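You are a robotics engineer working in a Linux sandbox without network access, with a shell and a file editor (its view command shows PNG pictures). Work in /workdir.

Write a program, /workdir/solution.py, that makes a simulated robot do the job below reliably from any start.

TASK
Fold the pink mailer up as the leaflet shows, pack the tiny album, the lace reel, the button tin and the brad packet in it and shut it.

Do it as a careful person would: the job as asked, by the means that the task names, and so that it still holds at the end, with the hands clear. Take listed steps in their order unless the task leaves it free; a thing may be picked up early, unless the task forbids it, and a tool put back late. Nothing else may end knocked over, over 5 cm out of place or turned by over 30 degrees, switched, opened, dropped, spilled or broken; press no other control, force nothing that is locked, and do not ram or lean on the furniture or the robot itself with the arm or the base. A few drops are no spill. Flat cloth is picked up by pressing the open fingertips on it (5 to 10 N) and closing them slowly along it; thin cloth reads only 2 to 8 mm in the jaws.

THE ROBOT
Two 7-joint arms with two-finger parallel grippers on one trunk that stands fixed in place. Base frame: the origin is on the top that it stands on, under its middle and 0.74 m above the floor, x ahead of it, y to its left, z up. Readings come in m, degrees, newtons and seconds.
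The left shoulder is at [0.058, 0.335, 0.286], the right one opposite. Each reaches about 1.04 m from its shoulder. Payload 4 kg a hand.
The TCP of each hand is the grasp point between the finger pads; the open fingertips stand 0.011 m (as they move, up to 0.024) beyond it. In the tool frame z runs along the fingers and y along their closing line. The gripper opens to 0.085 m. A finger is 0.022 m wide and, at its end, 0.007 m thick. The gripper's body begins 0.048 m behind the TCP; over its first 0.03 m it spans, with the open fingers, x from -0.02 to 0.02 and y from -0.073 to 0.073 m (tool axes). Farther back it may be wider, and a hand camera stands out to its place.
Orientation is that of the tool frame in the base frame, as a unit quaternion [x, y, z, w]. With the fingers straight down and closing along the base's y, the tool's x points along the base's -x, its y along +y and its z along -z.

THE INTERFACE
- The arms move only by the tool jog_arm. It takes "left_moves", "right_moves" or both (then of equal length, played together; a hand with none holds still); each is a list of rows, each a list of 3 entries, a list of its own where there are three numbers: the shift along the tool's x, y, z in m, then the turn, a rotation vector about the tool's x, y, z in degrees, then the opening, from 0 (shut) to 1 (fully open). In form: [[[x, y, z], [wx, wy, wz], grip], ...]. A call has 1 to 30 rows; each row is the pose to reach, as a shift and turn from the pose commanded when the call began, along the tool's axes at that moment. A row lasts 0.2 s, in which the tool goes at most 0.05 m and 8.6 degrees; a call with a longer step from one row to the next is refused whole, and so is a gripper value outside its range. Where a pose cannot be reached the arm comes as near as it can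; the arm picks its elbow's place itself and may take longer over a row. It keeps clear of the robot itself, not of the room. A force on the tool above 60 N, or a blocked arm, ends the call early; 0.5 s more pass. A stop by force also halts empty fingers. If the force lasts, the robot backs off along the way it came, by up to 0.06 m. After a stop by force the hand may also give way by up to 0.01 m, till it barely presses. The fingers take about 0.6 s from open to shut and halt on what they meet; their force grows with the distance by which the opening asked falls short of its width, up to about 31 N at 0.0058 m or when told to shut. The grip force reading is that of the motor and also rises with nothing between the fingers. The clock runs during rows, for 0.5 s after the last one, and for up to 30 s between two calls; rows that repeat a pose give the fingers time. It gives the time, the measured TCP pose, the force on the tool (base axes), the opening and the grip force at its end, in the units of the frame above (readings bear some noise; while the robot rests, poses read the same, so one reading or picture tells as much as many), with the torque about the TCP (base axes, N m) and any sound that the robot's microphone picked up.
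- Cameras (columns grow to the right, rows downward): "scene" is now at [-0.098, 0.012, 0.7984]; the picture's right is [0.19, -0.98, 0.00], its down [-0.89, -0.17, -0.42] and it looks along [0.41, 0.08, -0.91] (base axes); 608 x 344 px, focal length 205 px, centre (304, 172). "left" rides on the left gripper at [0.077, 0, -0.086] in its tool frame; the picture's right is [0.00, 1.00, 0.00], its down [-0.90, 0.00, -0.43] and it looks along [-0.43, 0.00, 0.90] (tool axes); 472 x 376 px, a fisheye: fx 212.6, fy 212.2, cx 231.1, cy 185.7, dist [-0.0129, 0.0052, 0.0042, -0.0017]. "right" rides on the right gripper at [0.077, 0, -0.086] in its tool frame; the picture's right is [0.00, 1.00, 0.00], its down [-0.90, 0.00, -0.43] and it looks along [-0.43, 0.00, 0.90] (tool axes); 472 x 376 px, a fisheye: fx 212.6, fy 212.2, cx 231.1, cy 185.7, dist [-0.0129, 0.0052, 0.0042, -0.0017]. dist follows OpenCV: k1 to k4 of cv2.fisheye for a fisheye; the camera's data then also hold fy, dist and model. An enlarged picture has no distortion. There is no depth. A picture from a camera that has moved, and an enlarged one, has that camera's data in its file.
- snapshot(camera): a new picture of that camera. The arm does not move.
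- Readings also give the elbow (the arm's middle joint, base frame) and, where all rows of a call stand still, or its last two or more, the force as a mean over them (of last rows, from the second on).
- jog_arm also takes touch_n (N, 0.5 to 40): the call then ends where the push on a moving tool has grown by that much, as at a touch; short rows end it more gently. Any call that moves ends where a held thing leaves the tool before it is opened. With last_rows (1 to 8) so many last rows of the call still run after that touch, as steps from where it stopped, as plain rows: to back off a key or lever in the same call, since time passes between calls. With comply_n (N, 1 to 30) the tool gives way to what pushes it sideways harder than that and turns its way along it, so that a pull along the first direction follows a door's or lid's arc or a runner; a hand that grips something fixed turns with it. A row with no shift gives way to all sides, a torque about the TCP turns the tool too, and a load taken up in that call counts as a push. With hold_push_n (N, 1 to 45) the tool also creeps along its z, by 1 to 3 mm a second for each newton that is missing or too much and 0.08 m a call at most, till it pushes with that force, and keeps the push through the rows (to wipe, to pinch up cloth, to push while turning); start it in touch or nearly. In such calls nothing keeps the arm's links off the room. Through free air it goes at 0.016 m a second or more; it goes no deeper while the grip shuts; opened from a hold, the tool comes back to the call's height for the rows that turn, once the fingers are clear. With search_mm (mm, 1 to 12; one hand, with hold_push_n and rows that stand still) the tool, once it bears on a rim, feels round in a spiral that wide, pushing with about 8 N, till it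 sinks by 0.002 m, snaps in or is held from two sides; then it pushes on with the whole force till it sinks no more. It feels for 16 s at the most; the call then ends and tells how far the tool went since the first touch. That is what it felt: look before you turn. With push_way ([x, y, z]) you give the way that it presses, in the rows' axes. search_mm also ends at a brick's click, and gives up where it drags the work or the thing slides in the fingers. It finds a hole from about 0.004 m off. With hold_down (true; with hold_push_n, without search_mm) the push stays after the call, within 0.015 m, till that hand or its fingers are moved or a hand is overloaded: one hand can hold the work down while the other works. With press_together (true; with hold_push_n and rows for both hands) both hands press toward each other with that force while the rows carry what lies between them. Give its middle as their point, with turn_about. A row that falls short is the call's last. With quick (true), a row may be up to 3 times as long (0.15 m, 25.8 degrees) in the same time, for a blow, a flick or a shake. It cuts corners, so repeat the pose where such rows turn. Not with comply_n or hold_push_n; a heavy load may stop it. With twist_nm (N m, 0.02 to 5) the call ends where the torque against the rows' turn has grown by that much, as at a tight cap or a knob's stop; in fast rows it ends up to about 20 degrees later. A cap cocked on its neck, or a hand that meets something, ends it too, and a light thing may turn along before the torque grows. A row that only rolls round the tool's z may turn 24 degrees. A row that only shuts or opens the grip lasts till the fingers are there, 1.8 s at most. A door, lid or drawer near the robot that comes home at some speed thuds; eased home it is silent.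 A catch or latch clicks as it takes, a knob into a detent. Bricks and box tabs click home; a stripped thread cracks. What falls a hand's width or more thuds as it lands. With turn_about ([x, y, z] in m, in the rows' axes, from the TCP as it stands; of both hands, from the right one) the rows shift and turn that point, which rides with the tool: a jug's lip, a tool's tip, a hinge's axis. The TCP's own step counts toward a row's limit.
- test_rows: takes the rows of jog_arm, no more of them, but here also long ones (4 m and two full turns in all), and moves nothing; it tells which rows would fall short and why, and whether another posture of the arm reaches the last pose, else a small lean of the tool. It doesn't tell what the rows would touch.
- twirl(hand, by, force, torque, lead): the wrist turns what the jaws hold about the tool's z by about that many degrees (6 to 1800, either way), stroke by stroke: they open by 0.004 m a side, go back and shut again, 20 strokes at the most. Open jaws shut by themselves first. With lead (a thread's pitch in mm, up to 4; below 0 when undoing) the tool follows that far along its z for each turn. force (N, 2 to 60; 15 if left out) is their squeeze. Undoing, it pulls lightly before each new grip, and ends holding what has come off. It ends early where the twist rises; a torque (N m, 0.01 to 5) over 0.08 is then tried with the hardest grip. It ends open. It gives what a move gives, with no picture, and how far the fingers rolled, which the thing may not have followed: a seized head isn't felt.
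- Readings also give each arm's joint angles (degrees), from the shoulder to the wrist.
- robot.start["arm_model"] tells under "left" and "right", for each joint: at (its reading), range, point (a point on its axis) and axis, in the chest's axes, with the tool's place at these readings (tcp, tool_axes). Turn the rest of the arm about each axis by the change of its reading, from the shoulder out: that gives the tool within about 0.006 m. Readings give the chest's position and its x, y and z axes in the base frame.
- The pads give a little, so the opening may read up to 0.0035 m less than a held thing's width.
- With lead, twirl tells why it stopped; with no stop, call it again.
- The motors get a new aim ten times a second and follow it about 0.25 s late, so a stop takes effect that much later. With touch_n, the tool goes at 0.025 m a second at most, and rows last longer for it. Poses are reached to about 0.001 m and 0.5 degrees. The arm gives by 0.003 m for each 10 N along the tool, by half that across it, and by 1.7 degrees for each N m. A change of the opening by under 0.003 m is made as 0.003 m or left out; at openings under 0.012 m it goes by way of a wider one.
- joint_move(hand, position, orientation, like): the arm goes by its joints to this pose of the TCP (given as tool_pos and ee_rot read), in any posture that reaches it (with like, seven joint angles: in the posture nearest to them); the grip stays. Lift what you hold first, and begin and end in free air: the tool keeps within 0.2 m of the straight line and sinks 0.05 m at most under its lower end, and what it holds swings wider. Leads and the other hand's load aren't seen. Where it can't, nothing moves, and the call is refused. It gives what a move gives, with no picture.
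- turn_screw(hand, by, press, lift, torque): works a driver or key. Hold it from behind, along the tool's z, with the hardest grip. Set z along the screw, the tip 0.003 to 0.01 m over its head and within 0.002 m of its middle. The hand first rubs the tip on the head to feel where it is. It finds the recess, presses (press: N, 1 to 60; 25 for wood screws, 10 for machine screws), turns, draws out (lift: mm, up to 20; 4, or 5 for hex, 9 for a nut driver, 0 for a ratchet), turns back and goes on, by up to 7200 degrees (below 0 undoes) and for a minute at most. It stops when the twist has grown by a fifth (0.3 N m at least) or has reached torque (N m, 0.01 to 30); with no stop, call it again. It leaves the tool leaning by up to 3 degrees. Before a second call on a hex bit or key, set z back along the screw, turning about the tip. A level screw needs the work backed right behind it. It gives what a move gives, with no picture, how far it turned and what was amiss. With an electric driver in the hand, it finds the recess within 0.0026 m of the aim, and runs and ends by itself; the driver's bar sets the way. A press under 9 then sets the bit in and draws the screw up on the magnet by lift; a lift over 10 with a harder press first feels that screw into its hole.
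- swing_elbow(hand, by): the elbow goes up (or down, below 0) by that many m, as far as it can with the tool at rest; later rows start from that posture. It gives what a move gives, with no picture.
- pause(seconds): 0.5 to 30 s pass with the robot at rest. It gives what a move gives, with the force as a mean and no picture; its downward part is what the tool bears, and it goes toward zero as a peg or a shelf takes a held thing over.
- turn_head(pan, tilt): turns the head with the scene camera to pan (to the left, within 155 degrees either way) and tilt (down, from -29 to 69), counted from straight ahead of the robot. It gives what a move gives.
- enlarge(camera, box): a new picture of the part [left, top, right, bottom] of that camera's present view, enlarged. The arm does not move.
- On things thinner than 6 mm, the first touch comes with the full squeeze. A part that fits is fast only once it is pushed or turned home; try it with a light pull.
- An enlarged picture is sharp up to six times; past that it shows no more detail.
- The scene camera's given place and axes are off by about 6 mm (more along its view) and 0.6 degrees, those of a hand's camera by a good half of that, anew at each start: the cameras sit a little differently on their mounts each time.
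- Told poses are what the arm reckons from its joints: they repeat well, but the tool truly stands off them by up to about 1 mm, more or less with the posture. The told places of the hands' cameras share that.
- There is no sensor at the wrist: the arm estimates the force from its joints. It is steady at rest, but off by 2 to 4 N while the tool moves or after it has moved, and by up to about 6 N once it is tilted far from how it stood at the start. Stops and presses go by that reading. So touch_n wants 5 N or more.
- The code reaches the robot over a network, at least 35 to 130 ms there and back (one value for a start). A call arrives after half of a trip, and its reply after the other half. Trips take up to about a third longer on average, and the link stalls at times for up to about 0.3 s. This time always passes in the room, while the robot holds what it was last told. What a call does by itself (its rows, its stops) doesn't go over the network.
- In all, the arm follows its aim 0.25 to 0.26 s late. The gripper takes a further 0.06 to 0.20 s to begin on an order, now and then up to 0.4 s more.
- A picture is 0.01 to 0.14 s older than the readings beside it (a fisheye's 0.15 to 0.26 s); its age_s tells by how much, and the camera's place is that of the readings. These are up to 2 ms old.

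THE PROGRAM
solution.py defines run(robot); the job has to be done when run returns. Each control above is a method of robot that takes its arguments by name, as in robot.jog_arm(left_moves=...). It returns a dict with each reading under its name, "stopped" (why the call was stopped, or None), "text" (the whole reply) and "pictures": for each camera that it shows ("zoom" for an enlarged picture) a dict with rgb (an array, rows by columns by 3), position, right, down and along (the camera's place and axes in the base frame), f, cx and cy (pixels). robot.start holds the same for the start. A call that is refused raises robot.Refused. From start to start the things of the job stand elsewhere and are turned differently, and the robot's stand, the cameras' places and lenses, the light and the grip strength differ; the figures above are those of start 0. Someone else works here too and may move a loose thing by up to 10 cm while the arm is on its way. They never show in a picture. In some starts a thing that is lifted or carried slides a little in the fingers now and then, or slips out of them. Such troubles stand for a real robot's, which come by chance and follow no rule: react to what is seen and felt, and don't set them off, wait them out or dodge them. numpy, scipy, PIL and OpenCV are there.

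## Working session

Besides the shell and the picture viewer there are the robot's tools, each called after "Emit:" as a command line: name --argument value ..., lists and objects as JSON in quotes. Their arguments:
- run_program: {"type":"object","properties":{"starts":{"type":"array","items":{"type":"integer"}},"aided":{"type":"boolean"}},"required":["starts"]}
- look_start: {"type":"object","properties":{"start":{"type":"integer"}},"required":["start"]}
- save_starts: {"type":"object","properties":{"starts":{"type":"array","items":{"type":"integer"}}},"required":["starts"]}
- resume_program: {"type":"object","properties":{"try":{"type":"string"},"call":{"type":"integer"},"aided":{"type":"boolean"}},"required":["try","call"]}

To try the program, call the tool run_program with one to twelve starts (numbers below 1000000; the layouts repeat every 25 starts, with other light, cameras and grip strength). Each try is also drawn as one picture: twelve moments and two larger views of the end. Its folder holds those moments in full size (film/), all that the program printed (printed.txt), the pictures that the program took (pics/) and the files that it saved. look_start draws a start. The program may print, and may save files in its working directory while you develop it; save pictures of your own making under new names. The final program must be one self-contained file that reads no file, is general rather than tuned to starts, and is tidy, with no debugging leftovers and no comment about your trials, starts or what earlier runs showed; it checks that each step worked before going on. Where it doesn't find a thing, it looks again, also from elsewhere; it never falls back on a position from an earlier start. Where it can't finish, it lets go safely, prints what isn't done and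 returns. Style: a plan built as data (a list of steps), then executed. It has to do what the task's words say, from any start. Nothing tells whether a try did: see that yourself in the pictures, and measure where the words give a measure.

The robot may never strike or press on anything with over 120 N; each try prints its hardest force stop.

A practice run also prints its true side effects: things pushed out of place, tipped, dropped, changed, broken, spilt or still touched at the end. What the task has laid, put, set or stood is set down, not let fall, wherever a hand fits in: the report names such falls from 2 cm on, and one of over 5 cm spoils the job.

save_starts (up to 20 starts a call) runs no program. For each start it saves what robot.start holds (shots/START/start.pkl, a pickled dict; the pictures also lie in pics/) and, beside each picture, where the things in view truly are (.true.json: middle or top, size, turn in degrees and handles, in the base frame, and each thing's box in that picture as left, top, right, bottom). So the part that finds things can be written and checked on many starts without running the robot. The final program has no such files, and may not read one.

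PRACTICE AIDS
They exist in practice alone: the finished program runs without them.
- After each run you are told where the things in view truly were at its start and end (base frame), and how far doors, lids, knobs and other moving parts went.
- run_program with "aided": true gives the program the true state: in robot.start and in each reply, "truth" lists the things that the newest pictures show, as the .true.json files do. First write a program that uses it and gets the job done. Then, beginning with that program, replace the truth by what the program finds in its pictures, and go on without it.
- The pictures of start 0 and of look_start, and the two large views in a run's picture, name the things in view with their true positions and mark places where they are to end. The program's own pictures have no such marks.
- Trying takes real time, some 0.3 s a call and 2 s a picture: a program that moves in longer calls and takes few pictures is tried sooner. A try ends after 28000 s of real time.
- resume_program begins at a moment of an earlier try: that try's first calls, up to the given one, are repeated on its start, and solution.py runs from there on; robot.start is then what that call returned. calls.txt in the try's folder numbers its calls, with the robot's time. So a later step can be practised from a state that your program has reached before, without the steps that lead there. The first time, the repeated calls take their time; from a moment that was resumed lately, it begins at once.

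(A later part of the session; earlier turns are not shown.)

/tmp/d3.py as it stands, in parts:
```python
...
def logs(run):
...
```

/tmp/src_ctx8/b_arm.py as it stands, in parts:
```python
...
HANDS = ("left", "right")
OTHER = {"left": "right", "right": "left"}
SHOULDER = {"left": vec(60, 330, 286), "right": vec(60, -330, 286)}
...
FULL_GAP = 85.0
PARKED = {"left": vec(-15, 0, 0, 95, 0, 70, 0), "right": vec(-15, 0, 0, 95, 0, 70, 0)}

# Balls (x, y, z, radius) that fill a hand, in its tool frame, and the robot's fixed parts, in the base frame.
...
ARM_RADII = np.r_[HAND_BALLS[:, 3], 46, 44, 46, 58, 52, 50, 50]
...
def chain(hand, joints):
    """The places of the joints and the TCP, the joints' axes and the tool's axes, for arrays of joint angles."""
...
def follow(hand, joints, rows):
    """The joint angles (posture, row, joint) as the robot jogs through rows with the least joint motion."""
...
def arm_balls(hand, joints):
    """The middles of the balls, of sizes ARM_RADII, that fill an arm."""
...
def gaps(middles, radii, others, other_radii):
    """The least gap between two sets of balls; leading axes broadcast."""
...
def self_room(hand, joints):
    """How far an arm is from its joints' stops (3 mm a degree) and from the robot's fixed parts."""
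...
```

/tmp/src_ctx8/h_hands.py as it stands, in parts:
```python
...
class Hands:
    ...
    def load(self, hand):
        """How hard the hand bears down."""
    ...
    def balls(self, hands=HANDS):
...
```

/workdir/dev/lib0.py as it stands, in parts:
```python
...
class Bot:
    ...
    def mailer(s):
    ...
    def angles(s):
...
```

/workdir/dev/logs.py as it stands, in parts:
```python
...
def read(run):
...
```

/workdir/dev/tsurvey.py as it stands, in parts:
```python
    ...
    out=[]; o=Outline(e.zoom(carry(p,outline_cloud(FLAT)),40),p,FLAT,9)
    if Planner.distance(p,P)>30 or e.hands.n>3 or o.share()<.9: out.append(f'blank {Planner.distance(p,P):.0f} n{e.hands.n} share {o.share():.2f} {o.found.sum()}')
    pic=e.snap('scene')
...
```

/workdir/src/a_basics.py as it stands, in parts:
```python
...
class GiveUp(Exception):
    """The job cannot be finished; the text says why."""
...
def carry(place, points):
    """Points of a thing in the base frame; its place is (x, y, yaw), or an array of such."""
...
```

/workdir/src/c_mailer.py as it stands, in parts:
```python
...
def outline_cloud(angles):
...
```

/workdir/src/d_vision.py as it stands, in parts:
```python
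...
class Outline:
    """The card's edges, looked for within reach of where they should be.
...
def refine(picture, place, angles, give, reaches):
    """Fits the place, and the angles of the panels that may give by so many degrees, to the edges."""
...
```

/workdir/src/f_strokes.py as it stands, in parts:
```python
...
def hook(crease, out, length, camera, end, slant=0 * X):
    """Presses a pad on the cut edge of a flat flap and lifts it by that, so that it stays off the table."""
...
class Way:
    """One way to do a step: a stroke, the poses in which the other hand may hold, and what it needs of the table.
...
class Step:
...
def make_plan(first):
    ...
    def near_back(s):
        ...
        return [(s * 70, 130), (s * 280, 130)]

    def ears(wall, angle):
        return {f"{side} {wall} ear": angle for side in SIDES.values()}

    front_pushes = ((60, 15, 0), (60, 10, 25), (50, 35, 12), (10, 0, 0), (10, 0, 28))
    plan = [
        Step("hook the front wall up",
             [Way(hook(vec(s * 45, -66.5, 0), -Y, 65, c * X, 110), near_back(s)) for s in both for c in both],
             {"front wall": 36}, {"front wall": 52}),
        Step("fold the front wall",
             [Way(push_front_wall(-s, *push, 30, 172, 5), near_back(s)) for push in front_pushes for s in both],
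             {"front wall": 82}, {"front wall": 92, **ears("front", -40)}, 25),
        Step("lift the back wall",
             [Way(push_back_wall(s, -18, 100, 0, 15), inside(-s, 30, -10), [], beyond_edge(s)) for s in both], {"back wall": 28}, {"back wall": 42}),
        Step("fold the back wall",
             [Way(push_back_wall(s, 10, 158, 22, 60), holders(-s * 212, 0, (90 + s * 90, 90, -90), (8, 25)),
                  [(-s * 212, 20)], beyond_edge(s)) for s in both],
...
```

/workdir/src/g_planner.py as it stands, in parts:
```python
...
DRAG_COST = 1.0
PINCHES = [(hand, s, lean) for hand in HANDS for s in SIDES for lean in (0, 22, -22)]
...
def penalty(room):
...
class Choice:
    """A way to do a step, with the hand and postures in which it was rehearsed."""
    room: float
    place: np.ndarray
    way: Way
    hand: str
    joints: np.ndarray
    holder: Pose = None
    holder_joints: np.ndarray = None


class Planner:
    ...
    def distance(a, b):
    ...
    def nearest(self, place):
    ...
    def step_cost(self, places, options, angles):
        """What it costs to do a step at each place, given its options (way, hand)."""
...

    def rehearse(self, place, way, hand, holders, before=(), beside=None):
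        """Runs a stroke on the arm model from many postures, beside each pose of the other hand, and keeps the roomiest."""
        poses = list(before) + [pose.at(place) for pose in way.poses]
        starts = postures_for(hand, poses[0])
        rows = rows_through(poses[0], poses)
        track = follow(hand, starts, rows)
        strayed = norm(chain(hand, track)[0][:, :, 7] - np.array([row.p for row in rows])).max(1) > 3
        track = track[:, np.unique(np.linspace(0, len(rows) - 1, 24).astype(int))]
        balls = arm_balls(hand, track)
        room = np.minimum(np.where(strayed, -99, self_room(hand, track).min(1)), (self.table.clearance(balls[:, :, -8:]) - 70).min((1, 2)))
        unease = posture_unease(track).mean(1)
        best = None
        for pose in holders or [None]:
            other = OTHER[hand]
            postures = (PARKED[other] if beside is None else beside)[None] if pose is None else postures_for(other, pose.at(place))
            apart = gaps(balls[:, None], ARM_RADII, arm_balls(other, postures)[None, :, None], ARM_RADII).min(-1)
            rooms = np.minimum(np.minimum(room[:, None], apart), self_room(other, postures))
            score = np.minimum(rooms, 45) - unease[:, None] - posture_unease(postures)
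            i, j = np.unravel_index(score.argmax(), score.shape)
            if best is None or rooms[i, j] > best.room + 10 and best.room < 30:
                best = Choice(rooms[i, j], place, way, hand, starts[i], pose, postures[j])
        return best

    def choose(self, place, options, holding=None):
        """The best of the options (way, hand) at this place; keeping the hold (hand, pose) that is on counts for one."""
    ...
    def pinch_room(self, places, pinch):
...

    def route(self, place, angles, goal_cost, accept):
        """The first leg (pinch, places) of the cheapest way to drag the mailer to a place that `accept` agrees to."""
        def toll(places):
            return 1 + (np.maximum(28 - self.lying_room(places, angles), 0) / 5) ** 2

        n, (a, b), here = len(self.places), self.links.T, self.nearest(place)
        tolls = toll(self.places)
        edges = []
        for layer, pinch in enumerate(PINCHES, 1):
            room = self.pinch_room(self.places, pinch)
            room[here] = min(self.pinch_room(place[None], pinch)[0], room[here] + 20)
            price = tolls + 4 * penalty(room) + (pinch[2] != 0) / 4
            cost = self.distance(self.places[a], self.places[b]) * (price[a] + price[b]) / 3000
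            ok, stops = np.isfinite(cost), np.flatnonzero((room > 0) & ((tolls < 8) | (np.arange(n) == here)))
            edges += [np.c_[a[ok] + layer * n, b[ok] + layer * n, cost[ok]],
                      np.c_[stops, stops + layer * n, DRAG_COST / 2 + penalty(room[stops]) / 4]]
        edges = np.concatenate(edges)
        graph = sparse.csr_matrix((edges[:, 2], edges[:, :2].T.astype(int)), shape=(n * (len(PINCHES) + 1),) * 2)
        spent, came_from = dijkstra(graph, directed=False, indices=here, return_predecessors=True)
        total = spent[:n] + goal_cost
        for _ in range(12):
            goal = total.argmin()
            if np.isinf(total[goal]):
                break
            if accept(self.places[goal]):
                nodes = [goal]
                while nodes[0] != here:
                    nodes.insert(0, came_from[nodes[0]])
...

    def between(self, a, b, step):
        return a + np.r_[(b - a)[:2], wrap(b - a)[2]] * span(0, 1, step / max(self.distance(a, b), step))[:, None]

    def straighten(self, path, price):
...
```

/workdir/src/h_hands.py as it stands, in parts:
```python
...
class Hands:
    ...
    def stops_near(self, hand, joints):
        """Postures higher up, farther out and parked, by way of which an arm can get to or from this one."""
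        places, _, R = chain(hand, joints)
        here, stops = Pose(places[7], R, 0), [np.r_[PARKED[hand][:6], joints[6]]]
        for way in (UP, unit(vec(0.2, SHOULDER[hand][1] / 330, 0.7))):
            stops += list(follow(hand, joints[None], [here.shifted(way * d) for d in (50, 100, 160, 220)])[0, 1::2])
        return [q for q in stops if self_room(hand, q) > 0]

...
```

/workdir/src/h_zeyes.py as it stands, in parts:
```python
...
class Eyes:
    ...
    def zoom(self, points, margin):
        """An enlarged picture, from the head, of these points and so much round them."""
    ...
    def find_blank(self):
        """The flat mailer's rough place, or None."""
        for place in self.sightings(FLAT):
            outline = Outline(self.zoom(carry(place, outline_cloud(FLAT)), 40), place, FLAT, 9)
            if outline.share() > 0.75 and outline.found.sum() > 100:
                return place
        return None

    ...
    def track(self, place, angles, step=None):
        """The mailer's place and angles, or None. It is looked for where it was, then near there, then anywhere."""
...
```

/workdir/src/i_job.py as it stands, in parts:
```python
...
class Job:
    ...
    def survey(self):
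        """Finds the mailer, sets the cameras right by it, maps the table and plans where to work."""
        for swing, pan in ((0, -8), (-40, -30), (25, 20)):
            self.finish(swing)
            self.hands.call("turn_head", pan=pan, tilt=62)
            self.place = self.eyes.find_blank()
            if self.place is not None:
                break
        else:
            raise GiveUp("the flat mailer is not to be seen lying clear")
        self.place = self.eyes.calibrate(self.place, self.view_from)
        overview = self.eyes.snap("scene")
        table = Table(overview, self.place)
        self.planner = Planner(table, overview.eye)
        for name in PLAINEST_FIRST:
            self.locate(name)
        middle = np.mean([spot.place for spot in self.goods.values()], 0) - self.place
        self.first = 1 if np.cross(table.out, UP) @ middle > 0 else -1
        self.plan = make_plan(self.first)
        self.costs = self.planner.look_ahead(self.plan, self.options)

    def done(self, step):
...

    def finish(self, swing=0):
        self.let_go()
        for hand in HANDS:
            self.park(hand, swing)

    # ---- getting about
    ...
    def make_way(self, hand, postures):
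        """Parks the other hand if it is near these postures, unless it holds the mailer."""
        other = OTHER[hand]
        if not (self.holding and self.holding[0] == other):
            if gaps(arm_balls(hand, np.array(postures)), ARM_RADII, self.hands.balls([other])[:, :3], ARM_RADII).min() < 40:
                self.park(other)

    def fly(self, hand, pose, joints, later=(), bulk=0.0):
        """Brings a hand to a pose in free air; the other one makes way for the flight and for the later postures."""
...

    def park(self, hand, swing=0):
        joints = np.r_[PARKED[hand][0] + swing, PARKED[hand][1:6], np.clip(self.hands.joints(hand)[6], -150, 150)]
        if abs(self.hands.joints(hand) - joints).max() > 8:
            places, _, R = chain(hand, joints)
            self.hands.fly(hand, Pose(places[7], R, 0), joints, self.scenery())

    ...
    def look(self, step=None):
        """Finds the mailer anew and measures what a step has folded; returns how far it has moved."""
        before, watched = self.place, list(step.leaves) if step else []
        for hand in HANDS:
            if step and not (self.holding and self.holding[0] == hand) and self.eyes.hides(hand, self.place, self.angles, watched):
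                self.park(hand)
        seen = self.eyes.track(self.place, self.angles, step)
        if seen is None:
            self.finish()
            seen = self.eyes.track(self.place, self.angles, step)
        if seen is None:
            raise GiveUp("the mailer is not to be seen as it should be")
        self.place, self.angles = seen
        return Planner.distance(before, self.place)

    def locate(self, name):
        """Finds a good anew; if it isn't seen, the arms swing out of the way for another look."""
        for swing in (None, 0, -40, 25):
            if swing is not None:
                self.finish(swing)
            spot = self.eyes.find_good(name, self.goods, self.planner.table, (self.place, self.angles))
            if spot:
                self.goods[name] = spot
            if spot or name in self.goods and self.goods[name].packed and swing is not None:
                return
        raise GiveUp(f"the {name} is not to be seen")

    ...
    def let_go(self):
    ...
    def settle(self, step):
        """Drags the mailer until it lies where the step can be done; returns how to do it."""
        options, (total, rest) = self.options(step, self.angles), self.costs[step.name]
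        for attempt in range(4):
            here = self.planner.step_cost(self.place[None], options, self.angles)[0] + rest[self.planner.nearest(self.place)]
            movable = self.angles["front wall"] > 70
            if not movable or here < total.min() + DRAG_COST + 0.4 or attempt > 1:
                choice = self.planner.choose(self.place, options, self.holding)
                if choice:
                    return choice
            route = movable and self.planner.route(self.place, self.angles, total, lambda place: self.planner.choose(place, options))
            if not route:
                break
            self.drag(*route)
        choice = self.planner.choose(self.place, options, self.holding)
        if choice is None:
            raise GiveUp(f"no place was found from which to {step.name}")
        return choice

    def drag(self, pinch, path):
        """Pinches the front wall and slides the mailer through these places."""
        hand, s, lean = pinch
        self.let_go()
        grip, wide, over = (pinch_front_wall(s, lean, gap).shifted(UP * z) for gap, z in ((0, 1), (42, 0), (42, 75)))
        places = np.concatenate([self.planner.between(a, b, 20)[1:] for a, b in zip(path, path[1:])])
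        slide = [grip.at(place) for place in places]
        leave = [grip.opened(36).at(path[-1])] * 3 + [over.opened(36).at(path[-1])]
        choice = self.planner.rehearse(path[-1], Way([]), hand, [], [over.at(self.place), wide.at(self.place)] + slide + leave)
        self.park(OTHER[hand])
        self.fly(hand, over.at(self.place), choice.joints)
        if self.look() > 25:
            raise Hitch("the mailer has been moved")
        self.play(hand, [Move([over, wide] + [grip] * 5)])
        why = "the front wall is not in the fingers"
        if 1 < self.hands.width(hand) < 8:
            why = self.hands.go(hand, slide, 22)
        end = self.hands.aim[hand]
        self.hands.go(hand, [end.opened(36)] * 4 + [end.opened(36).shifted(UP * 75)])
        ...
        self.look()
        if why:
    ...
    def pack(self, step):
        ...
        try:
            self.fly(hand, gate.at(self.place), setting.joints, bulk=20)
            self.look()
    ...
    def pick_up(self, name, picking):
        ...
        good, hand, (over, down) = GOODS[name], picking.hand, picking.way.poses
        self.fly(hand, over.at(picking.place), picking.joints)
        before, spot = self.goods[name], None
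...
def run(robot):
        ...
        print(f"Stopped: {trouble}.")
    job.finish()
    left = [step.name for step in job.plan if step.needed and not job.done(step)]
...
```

```bash
cd /workdir && cat > dev/sub.py <<'E'
def sub(f,a,b):
    s=open(f).read(); assert s.count(a)==1,(f,a,s.count(a)); open(f,'w').write(s.replace(a,b))
E
python3 - <<'E'
exec(open('/workdir/dev/sub.py').read())
sub('src/h_zeyes.py','''            outline = Outline(self.zoom(carry(place, outline_cloud(FLAT)), 40), place, FLAT, 9)
''','''            picture = self.zoom(carry(place, outline_cloud(FLAT)), 40)
            place = refine(picture, place, FLAT, {}, (22, 14, 8))[0]
            outline = Outline(picture, place, FLAT, 8)
''')
sub('dev/tsurvey.py','e.hands.n>3','e.hands.n>4')
E
export OMP_NUM_THREADS=1; (python3 dev/tsurvey.py 0 > /tmp/a.txt 2>&1 &  python3 dev/tsurvey.py 1 > /tmp/b.txt 2>&1; wait); cat /tmp/a.txt /tmp/b.txt; bash dev/dryall.sh; python3 -c "
import json
for c in ('scene','left','right'): print([t['name'] for t in json.load(open(f'shots/223/pics/000_{c}.true.json'))['things']])"
```

```text
205 ['ta #1 17'] edge 421 0 [0.98 1.   1.04]
221 ['bp #1 6'] edge 545 1 [0.99 1.   1.  ]
223 no blank
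23 no blank
220 ['blank 7 n4 share 0.89 160'] edge 527 0 [1.08 1.   0.96]
244 ['blank 13 n4 share 0.74 130'] edge 454 0 [1.05 1.   1.01]
248 no blank
0 [312,-195,128] edge 492 cpu 15+26 sim 620 flights 100 hfwu:L9.  | r-1/0 n2 r27>[403,-279,-90].....  | r-1/0 n2 r53>[423,-259,-70]..  | r1/0 n2 r18>[422,-19,-100].........  | r1/0 n2 r52>[422,21,-80]..  
1 [270,-137,56] edge 442 cpu 13+25 sim 660 flights 114..  | l1/0 n3 r20>[352,-160,-90]....  | r-1/0 n2 r55>[372,-100,-50].. hliwu:L9  | r1/0 n2 r51>[372,-100,-100]. hriwu:R15  | r1/0 n2 r50>[372,40,-90]......  | l1/0 n3 r52>[372,-260,-90]..  | l1/0 n2 r53>[372,-260,-130].  
2 [346,-187,83] edge 491 cpu 11+13 sim 634 flights 109..  | r1/0 n5 r20>[402,-280,-90].....  | r-1/0 n2 r53>[422,-260,-70]..  | r-1/0 n3 r25>[421,-20,-100].........  | r-1/0 n2 r35>[422,-100,-80]..  
3 [372,-248,125] edge 542 cpu 9+11 sim 539 flights 81 hfwu:R9.  | r-1/0 n2 r25>[452,-58,-90]..... frfei:R16... rrsi:R13....... sl:R19  
4 [289,-185,80] edge 443 cpu 6+12 sim 613 flights 98..  | r-1/0 n5 r14>[352,-221,-90]....  | l1/-22 n2 r40>[371,-402,-80]... rlsi:L3. rrsi:R6  | r1/22 n2 r50>[372,-262,-80].......  | l1/0 n3 r53>[372,-262,-130]. !! fl43/126/-1 jl4/-42/99 fl106/31/-8 fl48/42/1
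5 [250,-165,53] edge 442 cpu 6+13 sim 660 flights 116..  | l1/0 n2 r27>[352,-160,-90]....  | r-1/0 n2 r55>[372,-100,-50].. hliwu:L9  | r1/0 n2 r51>[372,-100,-100]. hriwu:R15  | r1/0 n2 r50>[372,40,-90]......  | l1/0 n2 r52>[372,-260,-90]..  | l1/0 n2 r53>[372,-260,-130].  
6 [204,-138,143] edge 437 cpu 7+16 sim 649 flights 105..  | r1/0 n5 r27>[351,-436,-89]..... frfei:R18.  | r1/22 n2 r51>[371,-396,-99]..  | r-1/22 n2 r50>[366,44,-89]......  | r1/0 n2 r52>[368,-136,-99].  | r1/0 n2 r20>[366,104,-79].. !! fl-3/-9/61 jl-3/-9/99
7 [244,-297,88] edge 442 cpu 7+15 sim 643 flights 112 hfwu:R9.  | r1/22 n2 r46>[333,-439,-90]..... frfei:R13.  | r1/22 n2 r71>[353,-399,-100]..  | r1/22 n2 r25>[233,-459,-80] rrsi:R12  | r1/22 n2 r38>[372,-239,-80]. reel:R19/51.....  | l1/0 n2 r53>[372,-219,-120]. !! fl-7/-13/61 jl-7/-13/99 fl5/44/2
8 [255,-185,75] edge 494 cpu 9+12 sim 594 flights 98..  | r1/0 n6 r20>[403,-281,-90].....  | r-1/0 n2 r52>[423,-381,-80].... rrsi:R13... packet:R16/141...  | r1/0 n2 r54>[422,-541,-80].  
9 [273,-261,69] edge 440 cpu 7+14 sim 644 flights 114..  | r1/0 n2 r27>[350,-440,-90]..... frfei:R18.  | r1/22 n2 r51>[370,-400,-100]..  | r1/22 n2 r25>[370,-40,-40].....  | l1/0 n2 r25>[370,-240,-80]...  | l1/0 n2 r53>[370,-220,-120]. !! fl-6/-9/61 jl-6/-9/99 fr133/171/-9 fr133/171/-9
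10 [200,-165,-176] edge 441 cpu 7+14 sim 611 flights 100. ffw:L10  | l1/-22 n3 r18>[354,-357,-90].....  | r1/22 n2 r52>[374,-397,-80].. rlsi:L4. rrsi:R6  | l1/-22 n2 r50>[373,-277,-90].......  | r-1/22 n2 r53>[373,-257,-130]. !! jl7/-40/99 fl107/31/-7
11 [169,-81,37] edge 342 cpu 4+15 sim 655 flights 100. ffw:R13  | l1/0 n2 r25>[319,-36,-105]...  | r-1/0 n4 r20>[404,49,-135].  | r-1/0 n3 r27>[503,120,-125]...  | r-1/0 n2 r27>[390,7,-135]. hriwu:L1  | r-1/0 n2 r35>[432,106,-95].........  
12 [299,-174,65] edge 492 cpu 14+25 sim 601 flights 97..  | r1/0 n5 r15>[401,-282,-90].....  | r-1/0 n2 r52>[420,-382,-80].... rrsi:R15... packet:R15/106...  | r1/0 n6 r54>[419,-542,-80].  
13 [298,-162,100] edge 494 cpu 15+24 sim 630 flights 102..  | r-1/0 n2 r40>[383,-164,-91]....  | r1/0 n2 r51>[421,-384,-91].....  | r-1/0 n2 r50>[424,-24,-101].......  | r-1/0 n2 r39>[425,36,-81]..  
14 [213,-74,62] edge 340 cpu 6+14 sim 653 flights 108..  | l1/0 n3 r22>[332,-23,-105]...  | r-1/0 n4 r15>[403,48,-135].  | r-1/0 n2 r28>[488,104,-115]...  | r-1/0 n3 r22>[432,76,-125]..  | r-1/0 n2 r30>[432,104,-95].........  
15 [322,-129,98] edge 541 cpu 9+12 sim 605 flights 95..  | r-1/0 n2 r14>[432,-158,-90].....  | r1/0 n2 r30>[472,-318,-80]............  | r1/0 n2 r53>[472,-298,-110].  
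16 [317,-195,88] edge 442 cpu 6+13 sim 644 flights 111..  | r1/22 n2 r15>[330,-442,-90]..... frfei:R13.  | r1/22 n2 r51>[370,-402,-100]..  | r1/22 n2 r32>[372,-62,-40].....  | l1/0 n2 r32>[371,-242,-80]...  | l1/0 n2 r53>[371,-222,-120]. !! fl-9/-14/61 jl-9/-15/99 fl101/288/-15 fl101/288/-15
17 [257,-251,97] edge 441 cpu 6+15 sim 666 flights 113..  | r-1/0 n2 r27>[351,-200,-90]....  | r-1/0 n2 r34>[371,100,-90]...  | r-1/0 n2 r40>[371,-40,-90]..  | r-1/0 n2 r40>[371,260,-90]........  | r-1/0 n2 r40>[371,260,-50].  
18 [254,-181,-27] edge 392 cpu 5+2 sim 30 flights 10 FAIL no place was found from which to hook the front wall up  
19 [214,-178,79] edge 442 cpu 7+14 sim 595 flights 92 hfwu:R9.  | l-1/0 n3 r28>[352,-179,-100].. flbei:L17 flfei:L17  | l1/-22 n2 r30>[373,-399,-80]... rlsi:L4. rrsi:R6  | l1/-22 n2 r50>[373,-279,-90].......  | r-1/22 n2 r53>[372,-259,-130]. !! fl46/127/-1 jl6/-41/99 fl106/31/-7 fl48/43/1
20 [360,-261,118] edge 542 cpu 9+14 sim 576 flights 83 hfwu:R9.  | r-1/0 n2 r27>[453,-159,-90]..... frfei:R5...  | l1/0 n3 r25>[471,221,-80].........  
21 [358,-247,144] edge 539 cpu 10+12 sim 583 flights 93..  | r-1/0 n2 r47>[432,-256,-89].....  | r1/0 n2 r52>[472,-315,-79]............  | r1/0 n2 r53>[472,-295,-109].  
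22 [245,-171,112] edge 442 cpu 7+14 sim 608 flights 92 hfwu:R9.  | r-1/0 n2 r27>[353,-178,-90]....  | l1/-22 n2 r50>[375,-397,-80]... rlsi:L6. rrsi:R6  | l1/-22 n2 r50>[374,-257,-90].......  | l1/0 n2 r53>[374,-257,-130]. !! fl46/128/-1 jl7/-40/99 fl107/31/-7 fl48/44/0
24 [205,-105,106] edge 444 cpu 7+17 sim 669 flights 115 hfwu:R7.  | r-1/0 n3 r20>[354,-120,-90]....  | r1/0 n2 r35>[374,-120,-50].. hliwu:L19  | r1/0 n2 r40>[374,-120,-100]. hriwu:R18  | r1/0 n2 r30>[374,20,-90] rrsi:R19.....  | r1/0 n2 r30>[374,-120,-100].  | r1/0 n2 r32>[194,80,-20]. sl:R10 !! fr-36/65/10 fr-35/-77/30
  
['pink mailer', 'tiny album', 'pink mailer inside', 'lace reel', 'button tin', 'brad packet', 'pink mailer right inner wall', 'pink mailer right wall top', 'pink mailer right outer wall', 'pink mailer right front ear', 'pink mailer right back ear', 'wooden goods platter', 'pink mailer right lid wing', 'mailer leaflet', 'pink mailer front wall', 'pink mailer tuck flap']
['pink mailer', 'tiny album', 'pink mailer inside', 'lace reel', 'button tin', 'brad packet', 'pink mailer right inner wall', 'pink mailer right wall top', 'pink mailer right outer wall', 'pink mailer right front ear', 'pink mailer right back ear', 'wooden goods platter', 'pink mailer right lid wing', 'mailer leaflet', 'pink mailer front wall', 'pink mailer tuck flap']
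['pink mailer', 'tiny album', 'pink mailer inside', 'lace reel', 'button tin', 'brad packet', 'pink mailer right inner wall', 'pink mailer right wall top', 'pink mailer right outer wall', 'pink mailer right front ear', 'pink mailer right back ear', 'wooden goods platter', 'pink mailer right lid wing', 'mailer leaflet', 'pink mailer front wall', 'pink mailer tuck flap']
```

```bash
cd /workdir && python3 - <<'E'
import json,os
for st in range(25):
    for c in ('scene','left','right'):
        t=[t for t in json.load(open(f'shots/{st}/pics/000_{c}.true.json'))['things'] if 'leaflet' in t['name']]
        if t: print(st,{k:v for k,v in t[0].items() if k not in('name','box')}); break
E
python3 - <<'E'
exec(open('/workdir/dev/sub.py').read())
f='/workdir/src/b_arm.py'
sub(f,'''PARKED = {"left": vec(-15, 0, 0, 95, 0, 70, 0), "right": vec(-15, 0, 0, 95, 0, 70, 0)}
''','''PARKED, TUCKED = vec(-15, 0, 0, 95, 0, 70, 0), vec(-25, -28, 0, 112, 0, 85, 0)
''')
sub('/workdir/src/h_hands.py','PARKED[hand][:6]','PARKED[:6]')
f='/workdir/src/g_planner.py'
sub(f,'''    joints: np.ndarray
    holder: Pose = None
    holder_joints: np.ndarray = None
''','''    track: np.ndarray
    holder: Pose = None
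    holder_joints: np.ndarray = None

    @property
    def joints(self):
        return self.track[0]

    @property
    def cost(self):
        """What comes on top of the quick estimates if the rehearsal was a close thing."""
        return 3.5 * np.clip(1 - self.room / 20, 0, 1)
''')
sub(f,'''        track = follow(hand, starts, rows)
''','''        track = follow(hand, starts, rows)
''')
sub(f,'''        track = track[:, np.unique(np.linspace(0, len(rows) - 1, 24).astype(int))]
''','''        track = np.concatenate([starts[:, None], track[:, np.unique(np.linspace(0, len(rows) - 1, 24).astype(int))[1:]]], 1)
''')
sub(f,"before=(), beside=None):","before=(), beside=TUCKED):")
sub(f,"(PARKED[other] if beside is None else beside)[None] if pose is None","beside[None] if pose is None")
sub(f,"hand, starts[i], pose, postures[j])","hand, track[i], pose, postures[j])")
sub(f,'''    def route(self, place, angles, goal_cost, accept):
        """The first leg (pinch, places) of the cheapest way to drag the mailer to a place that `accept` agrees to."""
''','''    def route(self, place, angles, goal_cost, options, limit):
        """The first leg (pinch, places) of the cheapest way to drag the mailer to where one of the options can be done.

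        Returns None if that, with the goal's own cost, isn't under the limit.
        """
''')
s=open(f).read(); a=s.index('        total = spent[:n] + goal_cost'); b=s.index('    def between')
s=s[:a]+'''        total, nodes = spent[:n] + goal_cost, []
        total[self.distance(self.places, place) < 15] = np.inf
        for _ in range(20):
            goal = total.argmin()
            if total[goal] >= limit:
                break
            choice = self.choose(self.places[goal], options)
            if choice and total[goal] + choice.cost < limit:
                limit, nodes = total[goal] + choice.cost, [goal]
            total[self.distance(self.places, self.places[goal]) < 35] = np.inf
        if not nodes:
            return None
        while nodes[0] != here:
            nodes.insert(0, came_from[nodes[0]])
        if len(nodes) == 1:
            return max(PINCHES, key=lambda pinch: self.pinch_room(place[None], pinch)[0]), [place, self.places[here]]
        leg = list(itertools.takewhile(lambda node: node >= n, nodes[1:]))
        pinch = PINCHES[leg[0] // n - 1]
        return pinch, self.straighten([place] + [self.places[node % n] for node in leg[len(leg) > 1:]],
                                      lambda places: toll(places) + 4 * penalty(self.pinch_room(places, pinch)))

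'''+s[b:]
open(f,'w').write(s)
f='/workdir/src/i_job.py'
s=open(f).read(); a=s.index('        for attempt in range(4):'); b=s.index('    def drag')
s=s[:a]+'''        for drags in range(5):
            choice, here = self.planner.choose(self.place, options, self.holding), np.inf
            if choice:
                estimate = self.planner.step_cost(self.place[None], options, self.angles)[0]
                here = choice.cost + min(estimate + rest[self.planner.nearest(self.place)], total.min() + 6)
            if self.angles["front wall"] < 70 or here < total.min() + DRAG_COST + 0.4 or drags > (2 if choice else 3):
                break
            route = self.planner.route(self.place, self.angles, total, options, here - 0.3)
            if not route:
                break
            self.drag(*route)
        if choice is None:
            raise GiveUp(f"no place was found from which to {step.name}")
        return choice

'''+s[b:]
open(f,'w').write(s)
sub(f,'''        """Parks the other hand if it is near these postures, unless it holds the mailer."""
        other = OTHER[hand]
        if not (self.holding and self.holding[0] == other):
            if gaps(arm_balls(hand, np.array(postures)), ARM_RADII, self.hands.balls([other])[:, :3], ARM_RADII).min() < 40:
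                self.park(other)
''','''        """Parks or tucks the other arm if it is near these postures, unless it holds the mailer."""
        def apart(joints):
            return gaps(arm_balls(hand, np.array(postures)), ARM_RADII, arm_balls(other, joints), ARM_RADII).min()

        other = OTHER[hand]
        if not (self.holding and self.holding[0] == other) and apart(self.hands.joints(other)) < 40:
            self.park(other, PARKED if apart(PARKED) > min(50, apart(TUCKED)) else TUCKED)
''')
sub(f,'''    def park(self, hand, swing=0):
        joints = np.r_[PARKED[hand][0] + swing, PARKED[hand][1:6], np.clip(self.hands.joints(hand)[6], -150, 150)]
        if abs(self.hands.joints(hand) - joints).max() > 8:
            places, _, R = chain(hand, joints)
''','''    def park(self, hand, posture=PARKED):
        joints = np.r_[posture[:6], np.clip(self.hands.joints(hand)[6], -150, 150)]
        if abs(self.hands.joints(hand) - joints).max() > 8:
            self.make_way(hand, np.linspace(self.hands.joints(hand), joints, 8)[4:])
            places, _, R = chain(hand, joints)
''') if 0 else None
sub(f,'''    def park(self, hand, swing=0):
        joints = np.r_[PARKED[hand][0] + swing, PARKED[hand][1:6], np.clip(self.hands.joints(hand)[6], -150, 150)]
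''','''    def park(self, hand, posture=PARKED):
        joints = np.r_[posture[:6], np.clip(self.hands.joints(hand)[6], -150, 150)]
''')
sub(f,'''    def finish(self, swing=0):
        self.let_go()
        for hand in HANDS:
            self.park(hand, swing)
''','''    def stand_back(self, posture=PARKED):
        """Lets go and parks both arms; one that reaches across goes first."""
        self.let_go()
        for hand in sorted(HANDS, key=lambda hand: self.hands.aim[hand].p[1] * SHOULDER[hand][1]):
            self.park(hand, posture)
''')
sub(f,'''        for swing, pan in ((0, -8), (-40, -30), (25, 20)):
            self.finish(swing)
''','''        for posture, pan in ((PARKED, -8), (TUCKED, -30), (TUCKED, 20)):
            self.stand_back(posture)
''')
sub(f,'''            self.finish()
            seen''','''            self.stand_back(TUCKED)
            seen''')
sub(f,'''        """Finds a good anew; if it isn't seen, the arms swing out of the way for another look."""
        for swing in (None, 0, -40, 25):
            if swing is not None:
                self.finish(swing)
''','''        """Finds a good anew; if it isn't seen, the arms get out of the way for another look."""
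        for posture in (None, TUCKED, SWUNG_IN):
            if posture is not None:
                self.stand_back(posture)
''')
sub(f,"packed and swing is not None","packed and posture is not None")
sub(f,"    job.finish()","    job.stand_back()")
sub('/workdir/src/b_arm.py',"PARKED, TUCKED = vec(-15, 0, 0, 95, 0, 70, 0), vec(-25, -28, 0, 112, 0, 85, 0)","PARKED, TUCKED, SWUNG_IN = vec(-15, 0, 0, 95, 0, 70, 0), vec(-25, -28, 0, 112, 0, 85, 0), vec(15, 15, 0, 70, 0, 70, 0)")
sub(f,'''        self.park(OTHER[hand])
        self.fly(hand, over.at(self.place), choice.joints)
''','''        if abs(self.hands.joints(OTHER[hand]) - TUCKED)[:6].max() > 8:
            self.park(OTHER[hand])
        self.fly(hand, over.at(self.place), choice.joints, choice.track)
''')
sub(f,"self.fly(hand, gate.at(self.place), setting.joints, bulk=20)","self.fly(hand, gate.at(self.place), setting.joints, setting.track, bulk=20)")
sub(f,"self.fly(hand, over.at(picking.place), picking.joints)","self.fly(hand, over.at(picking.place), picking.joints, picking.track)")
sub('/workdir/dev/fake.py','job.finish()','job.stand_back()')
E
python3 - <<'E'
exec(open('/workdir/dev/logs.py').read())
for q in (PARKED,TUCKED,SWUNG_IN):
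    for h in HANDS: print(h,chain(h,q)[0][[3,5,7]].round().tolist(),self_room(h,q).round(), [self_room(h,np.r_[q[:6],a]).round() for a in (-150,-90,90,150)])
E
```

```text
18 {'centre': [0.388, 0.271, 0.133], 'size': [0.42, 0.193, 0.265], 'yaw': -14.0, 'tilt': 0, 'foot_top_z': [0.0, 0.265]}
23 {'centre': [0.225, -0.04, 0.136], 'size': [0.42, 0.193, 0.265], 'yaw': -100.0, 'tilt': 0, 'foot_top_z': [0.003, 0.268]}
left [[60.0, 330.0, 707.0], [362.0, 411.0, 680.0], [440.0, 432.0, 381.0]] 141.0 [np.float64(75.0), np.float64(141.0), np.float64(141.0), np.float64(75.0)]
right [[60.0, -330.0, 707.0], [362.0, -411.0, 680.0], [440.0, -432.0, 381.0]] 141.0 [np.float64(75.0), np.float64(141.0), np.float64(141.0), np.float64(75.0)]
left [[-119.0, 246.0, 658.0], [164.0, 378.0, 691.0], [217.0, 403.0, 387.0]] 96.0 [np.float64(75.0), np.float64(96.0), np.float64(96.0), np.float64(75.0)]
right [[-119.0, -246.0, 658.0], [164.0, -378.0, 691.0], [217.0, -403.0, 387.0]] 96.0 [np.float64(75.0), np.float64(96.0), np.float64(96.0), np.float64(75.0)]
left [[165.0, 302.0, 693.0], [467.0, 221.0, 720.0], [594.0, 187.0, 440.0]] 141.0 [np.float64(75.0), np.float64(141.0), np.float64(141.0), np.float64(75.0)]
right [[165.0, -302.0, 693.0], [467.0, -221.0, 720.0], [594.0, -187.0, 440.0]] 141.0 [np.float64(75.0), np.float64(141.0), np.float64(141.0), np.float64(75.0)]
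```

```bash
cd /workdir && python3 - <<'E'
exec(open('/workdir/dev/sub.py').read())
sub('/workdir/src/f_strokes.py','''             [Way(hook(vec(s * 45, -66.5, 0), -Y, 65, c * X, 110), near_back(s)) for s in both for c in both],
''','''             [Way(hook(vec(s * x, -66.5, 0), -Y, 65, c * X, 110, s * X * slant), near_back(s))
              for x, slant in ((45, 0), (75, 13)) for s in both for c in both],
''')
E
bash dev/dryall.sh
```

```text
0 [312,-195,128] edge 492 cpu 10+17 sim 637 flights 105..  | r-1/0 n2 r27>[403,-279,-90].....  | r-1/0 n2 r53>[423,-259,-70]..  | r1/0 n2 r18>[422,-19,-100].........  | r1/0 n2 r52>[422,21,-80]..  
1 [270,-137,56] edge 442 cpu 7+17 sim 639 flights 106 hfwu:L16.  | l1/0 n3 r20>[352,-160,-90]....  | r-1/0 n2 r55>[372,-100,-50]..  | r1/0 n2 r51>[372,-100,-100]..  | r1/0 n2 r50>[372,40,-90].......  | l1/0 n3 r52>[372,-260,-90]..  | l1/0 n2 r53>[372,-260,-130].  
2 [346,-187,83] edge 491 cpu 9+15 sim 636 flights 110..  | r1/0 n5 r20>[402,-280,-90].....  | r-1/0 n2 r53>[422,-260,-70]..  | r-1/0 n3 r25>[421,-20,-100].........  | r-1/0 n2 r35>[422,-100,-80]..  
3 [372,-248,125] edge 542 cpu 10+15 sim 589 flights 93 hfwu:R9.  | r-1/0 n2 r25>[452,-58,-90]..... frfei:R16...  | r1/0 n2 r65>[451,142,-90].........  
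4 [289,-185,80] edge 443 cpu 7+20 sim 649 flights 110 hfwu:R15.  | r-1/0 n5 r14>[352,-221,-90]....  | l1/-22 n2 r40>[371,-402,-80]...  | r1/22 n2 r51>[371,-402,-100]..  | r1/0 n3 r25>[372,-82,-40] rrsi:R18....  | l1/0 n2 r25>[372,-242,-80]...  | l1/0 n2 r53>[372,-222,-120]. !! fl43/126/-1
5 [250,-165,53] edge 442 cpu 8+16 sim 638 flights 106..  | l1/0 n2 r27>[352,-160,-90]....  | r-1/0 n2 r55>[372,-100,-50]..  | r1/0 n2 r51>[372,-100,-100]..  | r1/0 n2 r50>[372,40,-90].......  | l1/0 n2 r52>[372,-260,-90]..  | l1/0 n2 r53>[372,-260,-130].  
6 [204,-138,143] edge 437 cpu 8+17 sim 665 flights 109 hfwu:R11.  | r1/0 n5 r27>[351,-436,-89]..... frfei:R18.  | r1/22 n2 r51>[371,-396,-99]..  | r-1/22 n2 r50>[366,44,-89]......  | r1/0 n2 r52>[368,-136,-99].  | r1/0 n2 r20>[366,104,-79].. !! fl-3/-9/61 jl-3/-9/99
7 [244,-297,88] edge 442 cpu 7+17 sim 661 flights 114..  | r1/22 n2 r46>[333,-439,-90].....  | r1/22 n2 r52>[373,-419,-80]..  | r1/22 n2 r51>[373,-399,-100]..  | r1/0 n3 r32>[372,-39,-40].....  | l1/0 n2 r32>[372,-239,-80]...  | l1/0 n2 r53>[372,-219,-120]. !! fl-7/-13/61 jl-7/-13/99
8 [255,-185,75] edge 494 cpu 9+14 sim 625 flights 110..  | r1/0 n6 r20>[403,-281,-90].....  | r-1/0 n2 r52>[423,-381,-80]....  | r1/0 n2 r38>[424,-61,-50].....  | r1/0 n2 r38>[424,-161,-90].. frwi:R18. !! fl125/372/3 fl117/372/3
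9 [273,-261,69] edge 440 cpu 7+14 sim 644 flights 114..  | r1/0 n2 r27>[350,-440,-90]..... frfei:R18.  | r1/22 n2 r51>[370,-400,-100]..  | r1/22 n2 r25>[370,-40,-40].....  | l1/0 n2 r25>[370,-240,-80]...  | l1/0 n2 r53>[370,-220,-120]. !! fl-6/-9/61 jl-6/-9/99 fr133/171/-9 fr133/171/-9
10 [200,-165,-176] edge 441 cpu 7+20 sim 658 flights 115. ffw:L10  | l1/-22 n3 r18>[354,-357,-90].....  | r1/22 n2 r52>[374,-397,-80]..  | r1/22 n3 r51>[374,-397,-100]..  | r1/22 n2 r24>[235,-438,-70] rrsi:R16  | r1/22 n3 r24>[373,-237,-90].......  | l1/0 n2 r53>[373,-217,-120]. !! fl7/62/2 fl7/25/3
11 [169,-81,37] edge 342 cpu 5+17 sim 663 flights 102. ffw:R13  | l1/0 n2 r25>[319,-36,-105]...  | r-1/0 n4 r20>[404,49,-135].  | r-1/0 n3 r27>[503,120,-125]...  | r-1/0 n2 r27>[390,7,-135].  | r-1/0 n2 r50>[362,35,-135].  | r-1/0 n2 r35>[432,106,-95].........  
12 [299,-174,65] edge 492 cpu 9+13 sim 592 flights 92..  | r1/0 n5 r15>[401,-282,-90].....  | r-1/0 n2 r52>[420,-382,-80].... rrsi:R15...  | r1/0 n2 r50>[421,-162,-90]... frwi:R17.  
13 [298,-162,100] edge 494 cpu 8+15 sim 633 flights 101..  | r-1/0 n2 r40>[383,-164,-91]....  | r1/0 n2 r51>[421,-384,-91].....  | r-1/0 n2 r50>[424,-24,-101].......  | r-1/0 n2 r39>[425,36,-81]..  
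14 [213,-74,62] edge 340 cpu 5+13 sim 653 flights 108..  | l1/0 n3 r22>[332,-23,-105]...  | r-1/0 n4 r15>[403,48,-135].  | r-1/0 n2 r28>[488,104,-115]...  | r-1/0 n3 r22>[432,76,-125]..  | r-1/0 n2 r30>[432,104,-95].........  
15 [322,-129,98] edge 541 cpu 10+14 sim 603 flights 94..  | r-1/0 n2 r14>[432,-158,-90].....  | r1/0 n2 r30>[472,-318,-80]............  | r1/0 n2 r53>[472,-298,-110].  
16 [317,-195,88] edge 442 cpu 7+16 sim 671 flights 121..  | r1/22 n2 r15>[330,-442,-90].....  | r1/22 n2 r72>[330,-482,-90]..  | r1/22 n2 r51>[370,-402,-100]..  | r1/22 n2 r32>[372,-62,-40].....  | l1/0 n2 r32>[371,-242,-80]...  | l1/0 n2 r53>[371,-222,-120]. !! fl-9/-14/61 jl-9/-15/99 fl101/288/-15 fl101/288/-15
17 [257,-251,97] edge 441 cpu 7+17 sim 672 flights 116..  | r-1/0 n2 r27>[351,-200,-90]....  | r-1/0 n2 r34>[371,100,-90]...  | r-1/0 n2 r40>[371,-40,-90]..  | r-1/0 n2 r40>[371,260,-90].. reel:R12/40.  | r-1/0 n2 r35>[371,200,-100]...  | r-1/0 n2 r25>[371,140,-80]..  
18 [254,-181,-27] edge 392 cpu 5+14 sim 621 flights 104 hfwu:R11.  | l-1/0 n4 r21>[341,-301,-130]..  | l1/0 n3 r21>[440,-141,-80]...  | r1/0 n2 r25>[460,-181,-80]...  | r1/0 n5 r25>[440,-41,-90]. rrsi:R14..... flwi:L19  | r1/0 n3 r30>[440,-141,-90].. !! fr27/60/-14 fr27/447/-14 fr124/505/-7 fr124/505/-7
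19 [214,-178,79] edge 442 cpu 7+17 sim 665 flights 119 hfwu:R9.  | r1/0 n3 r27>[353,-419,-90].....  | r1/22 n2 r52>[373,-399,-80]..  | r1/22 n2 r51>[373,-399,-100]..  | r1/0 n3 r20>[372,-39,-40].....  | l1/0 n2 r20>[372,-259,-90]...  | l1/0 n2 r53>[372,-259,-130]. !! fl31/53/-2 fl30/127/-1 fl41/426/2 fl41/426/2
20 [360,-261,118] edge 542 cpu 10+16 sim 600 flights 91 hfwu:R9.  | r-1/0 n2 r27>[453,-159,-90].....  | r1/0 n2 r41>[472,-79,-90]....  | l1/0 n3 r29>[471,221,-80].........  
21 [358,-247,144] edge 539 cpu 9+13 sim 583 flights 93..  | r-1/0 n2 r47>[432,-256,-89].....  | r1/0 n2 r52>[472,-315,-79]............  | r1/0 n2 r53>[472,-295,-109].  
22 [245,-171,112] edge 442 cpu 7+16 sim 664 flights 110..  | r-1/0 n2 r27>[353,-178,-90]....  | l1/-22 n2 r50>[375,-397,-80]...  | r1/22 n2 r51>[375,-397,-100]..  | r1/0 n3 r30>[372,-37,-40].....  | l1/0 n2 r30>[374,-257,-90]...  | l1/0 n2 r53>[374,-257,-130]. !! jl-47/173/99 jl-47/196/99 jl-45/76/99 fl46/128/-1
24 [205,-105,106] edge 444 cpu 7+18 sim 659 flights 108..  | r-1/0 n3 r20>[354,-120,-90]....  | r1/0 n2 r35>[374,-120,-50].. hliwu:L19  | r1/0 n2 r40>[374,-120,-100].  | r1/0 n2 r30>[374,20,-90]. rrsi:R19.....  | r1/0 n2 r30>[374,-120,-100].  | r1/0 n2 r32>[194,80,-20].  | r1/0 n2 r32>[234,60,-30]. !! fr-36/65/10 fr-35/63/30 fr-63/-18/-16 fr-70/-38/90
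  
```

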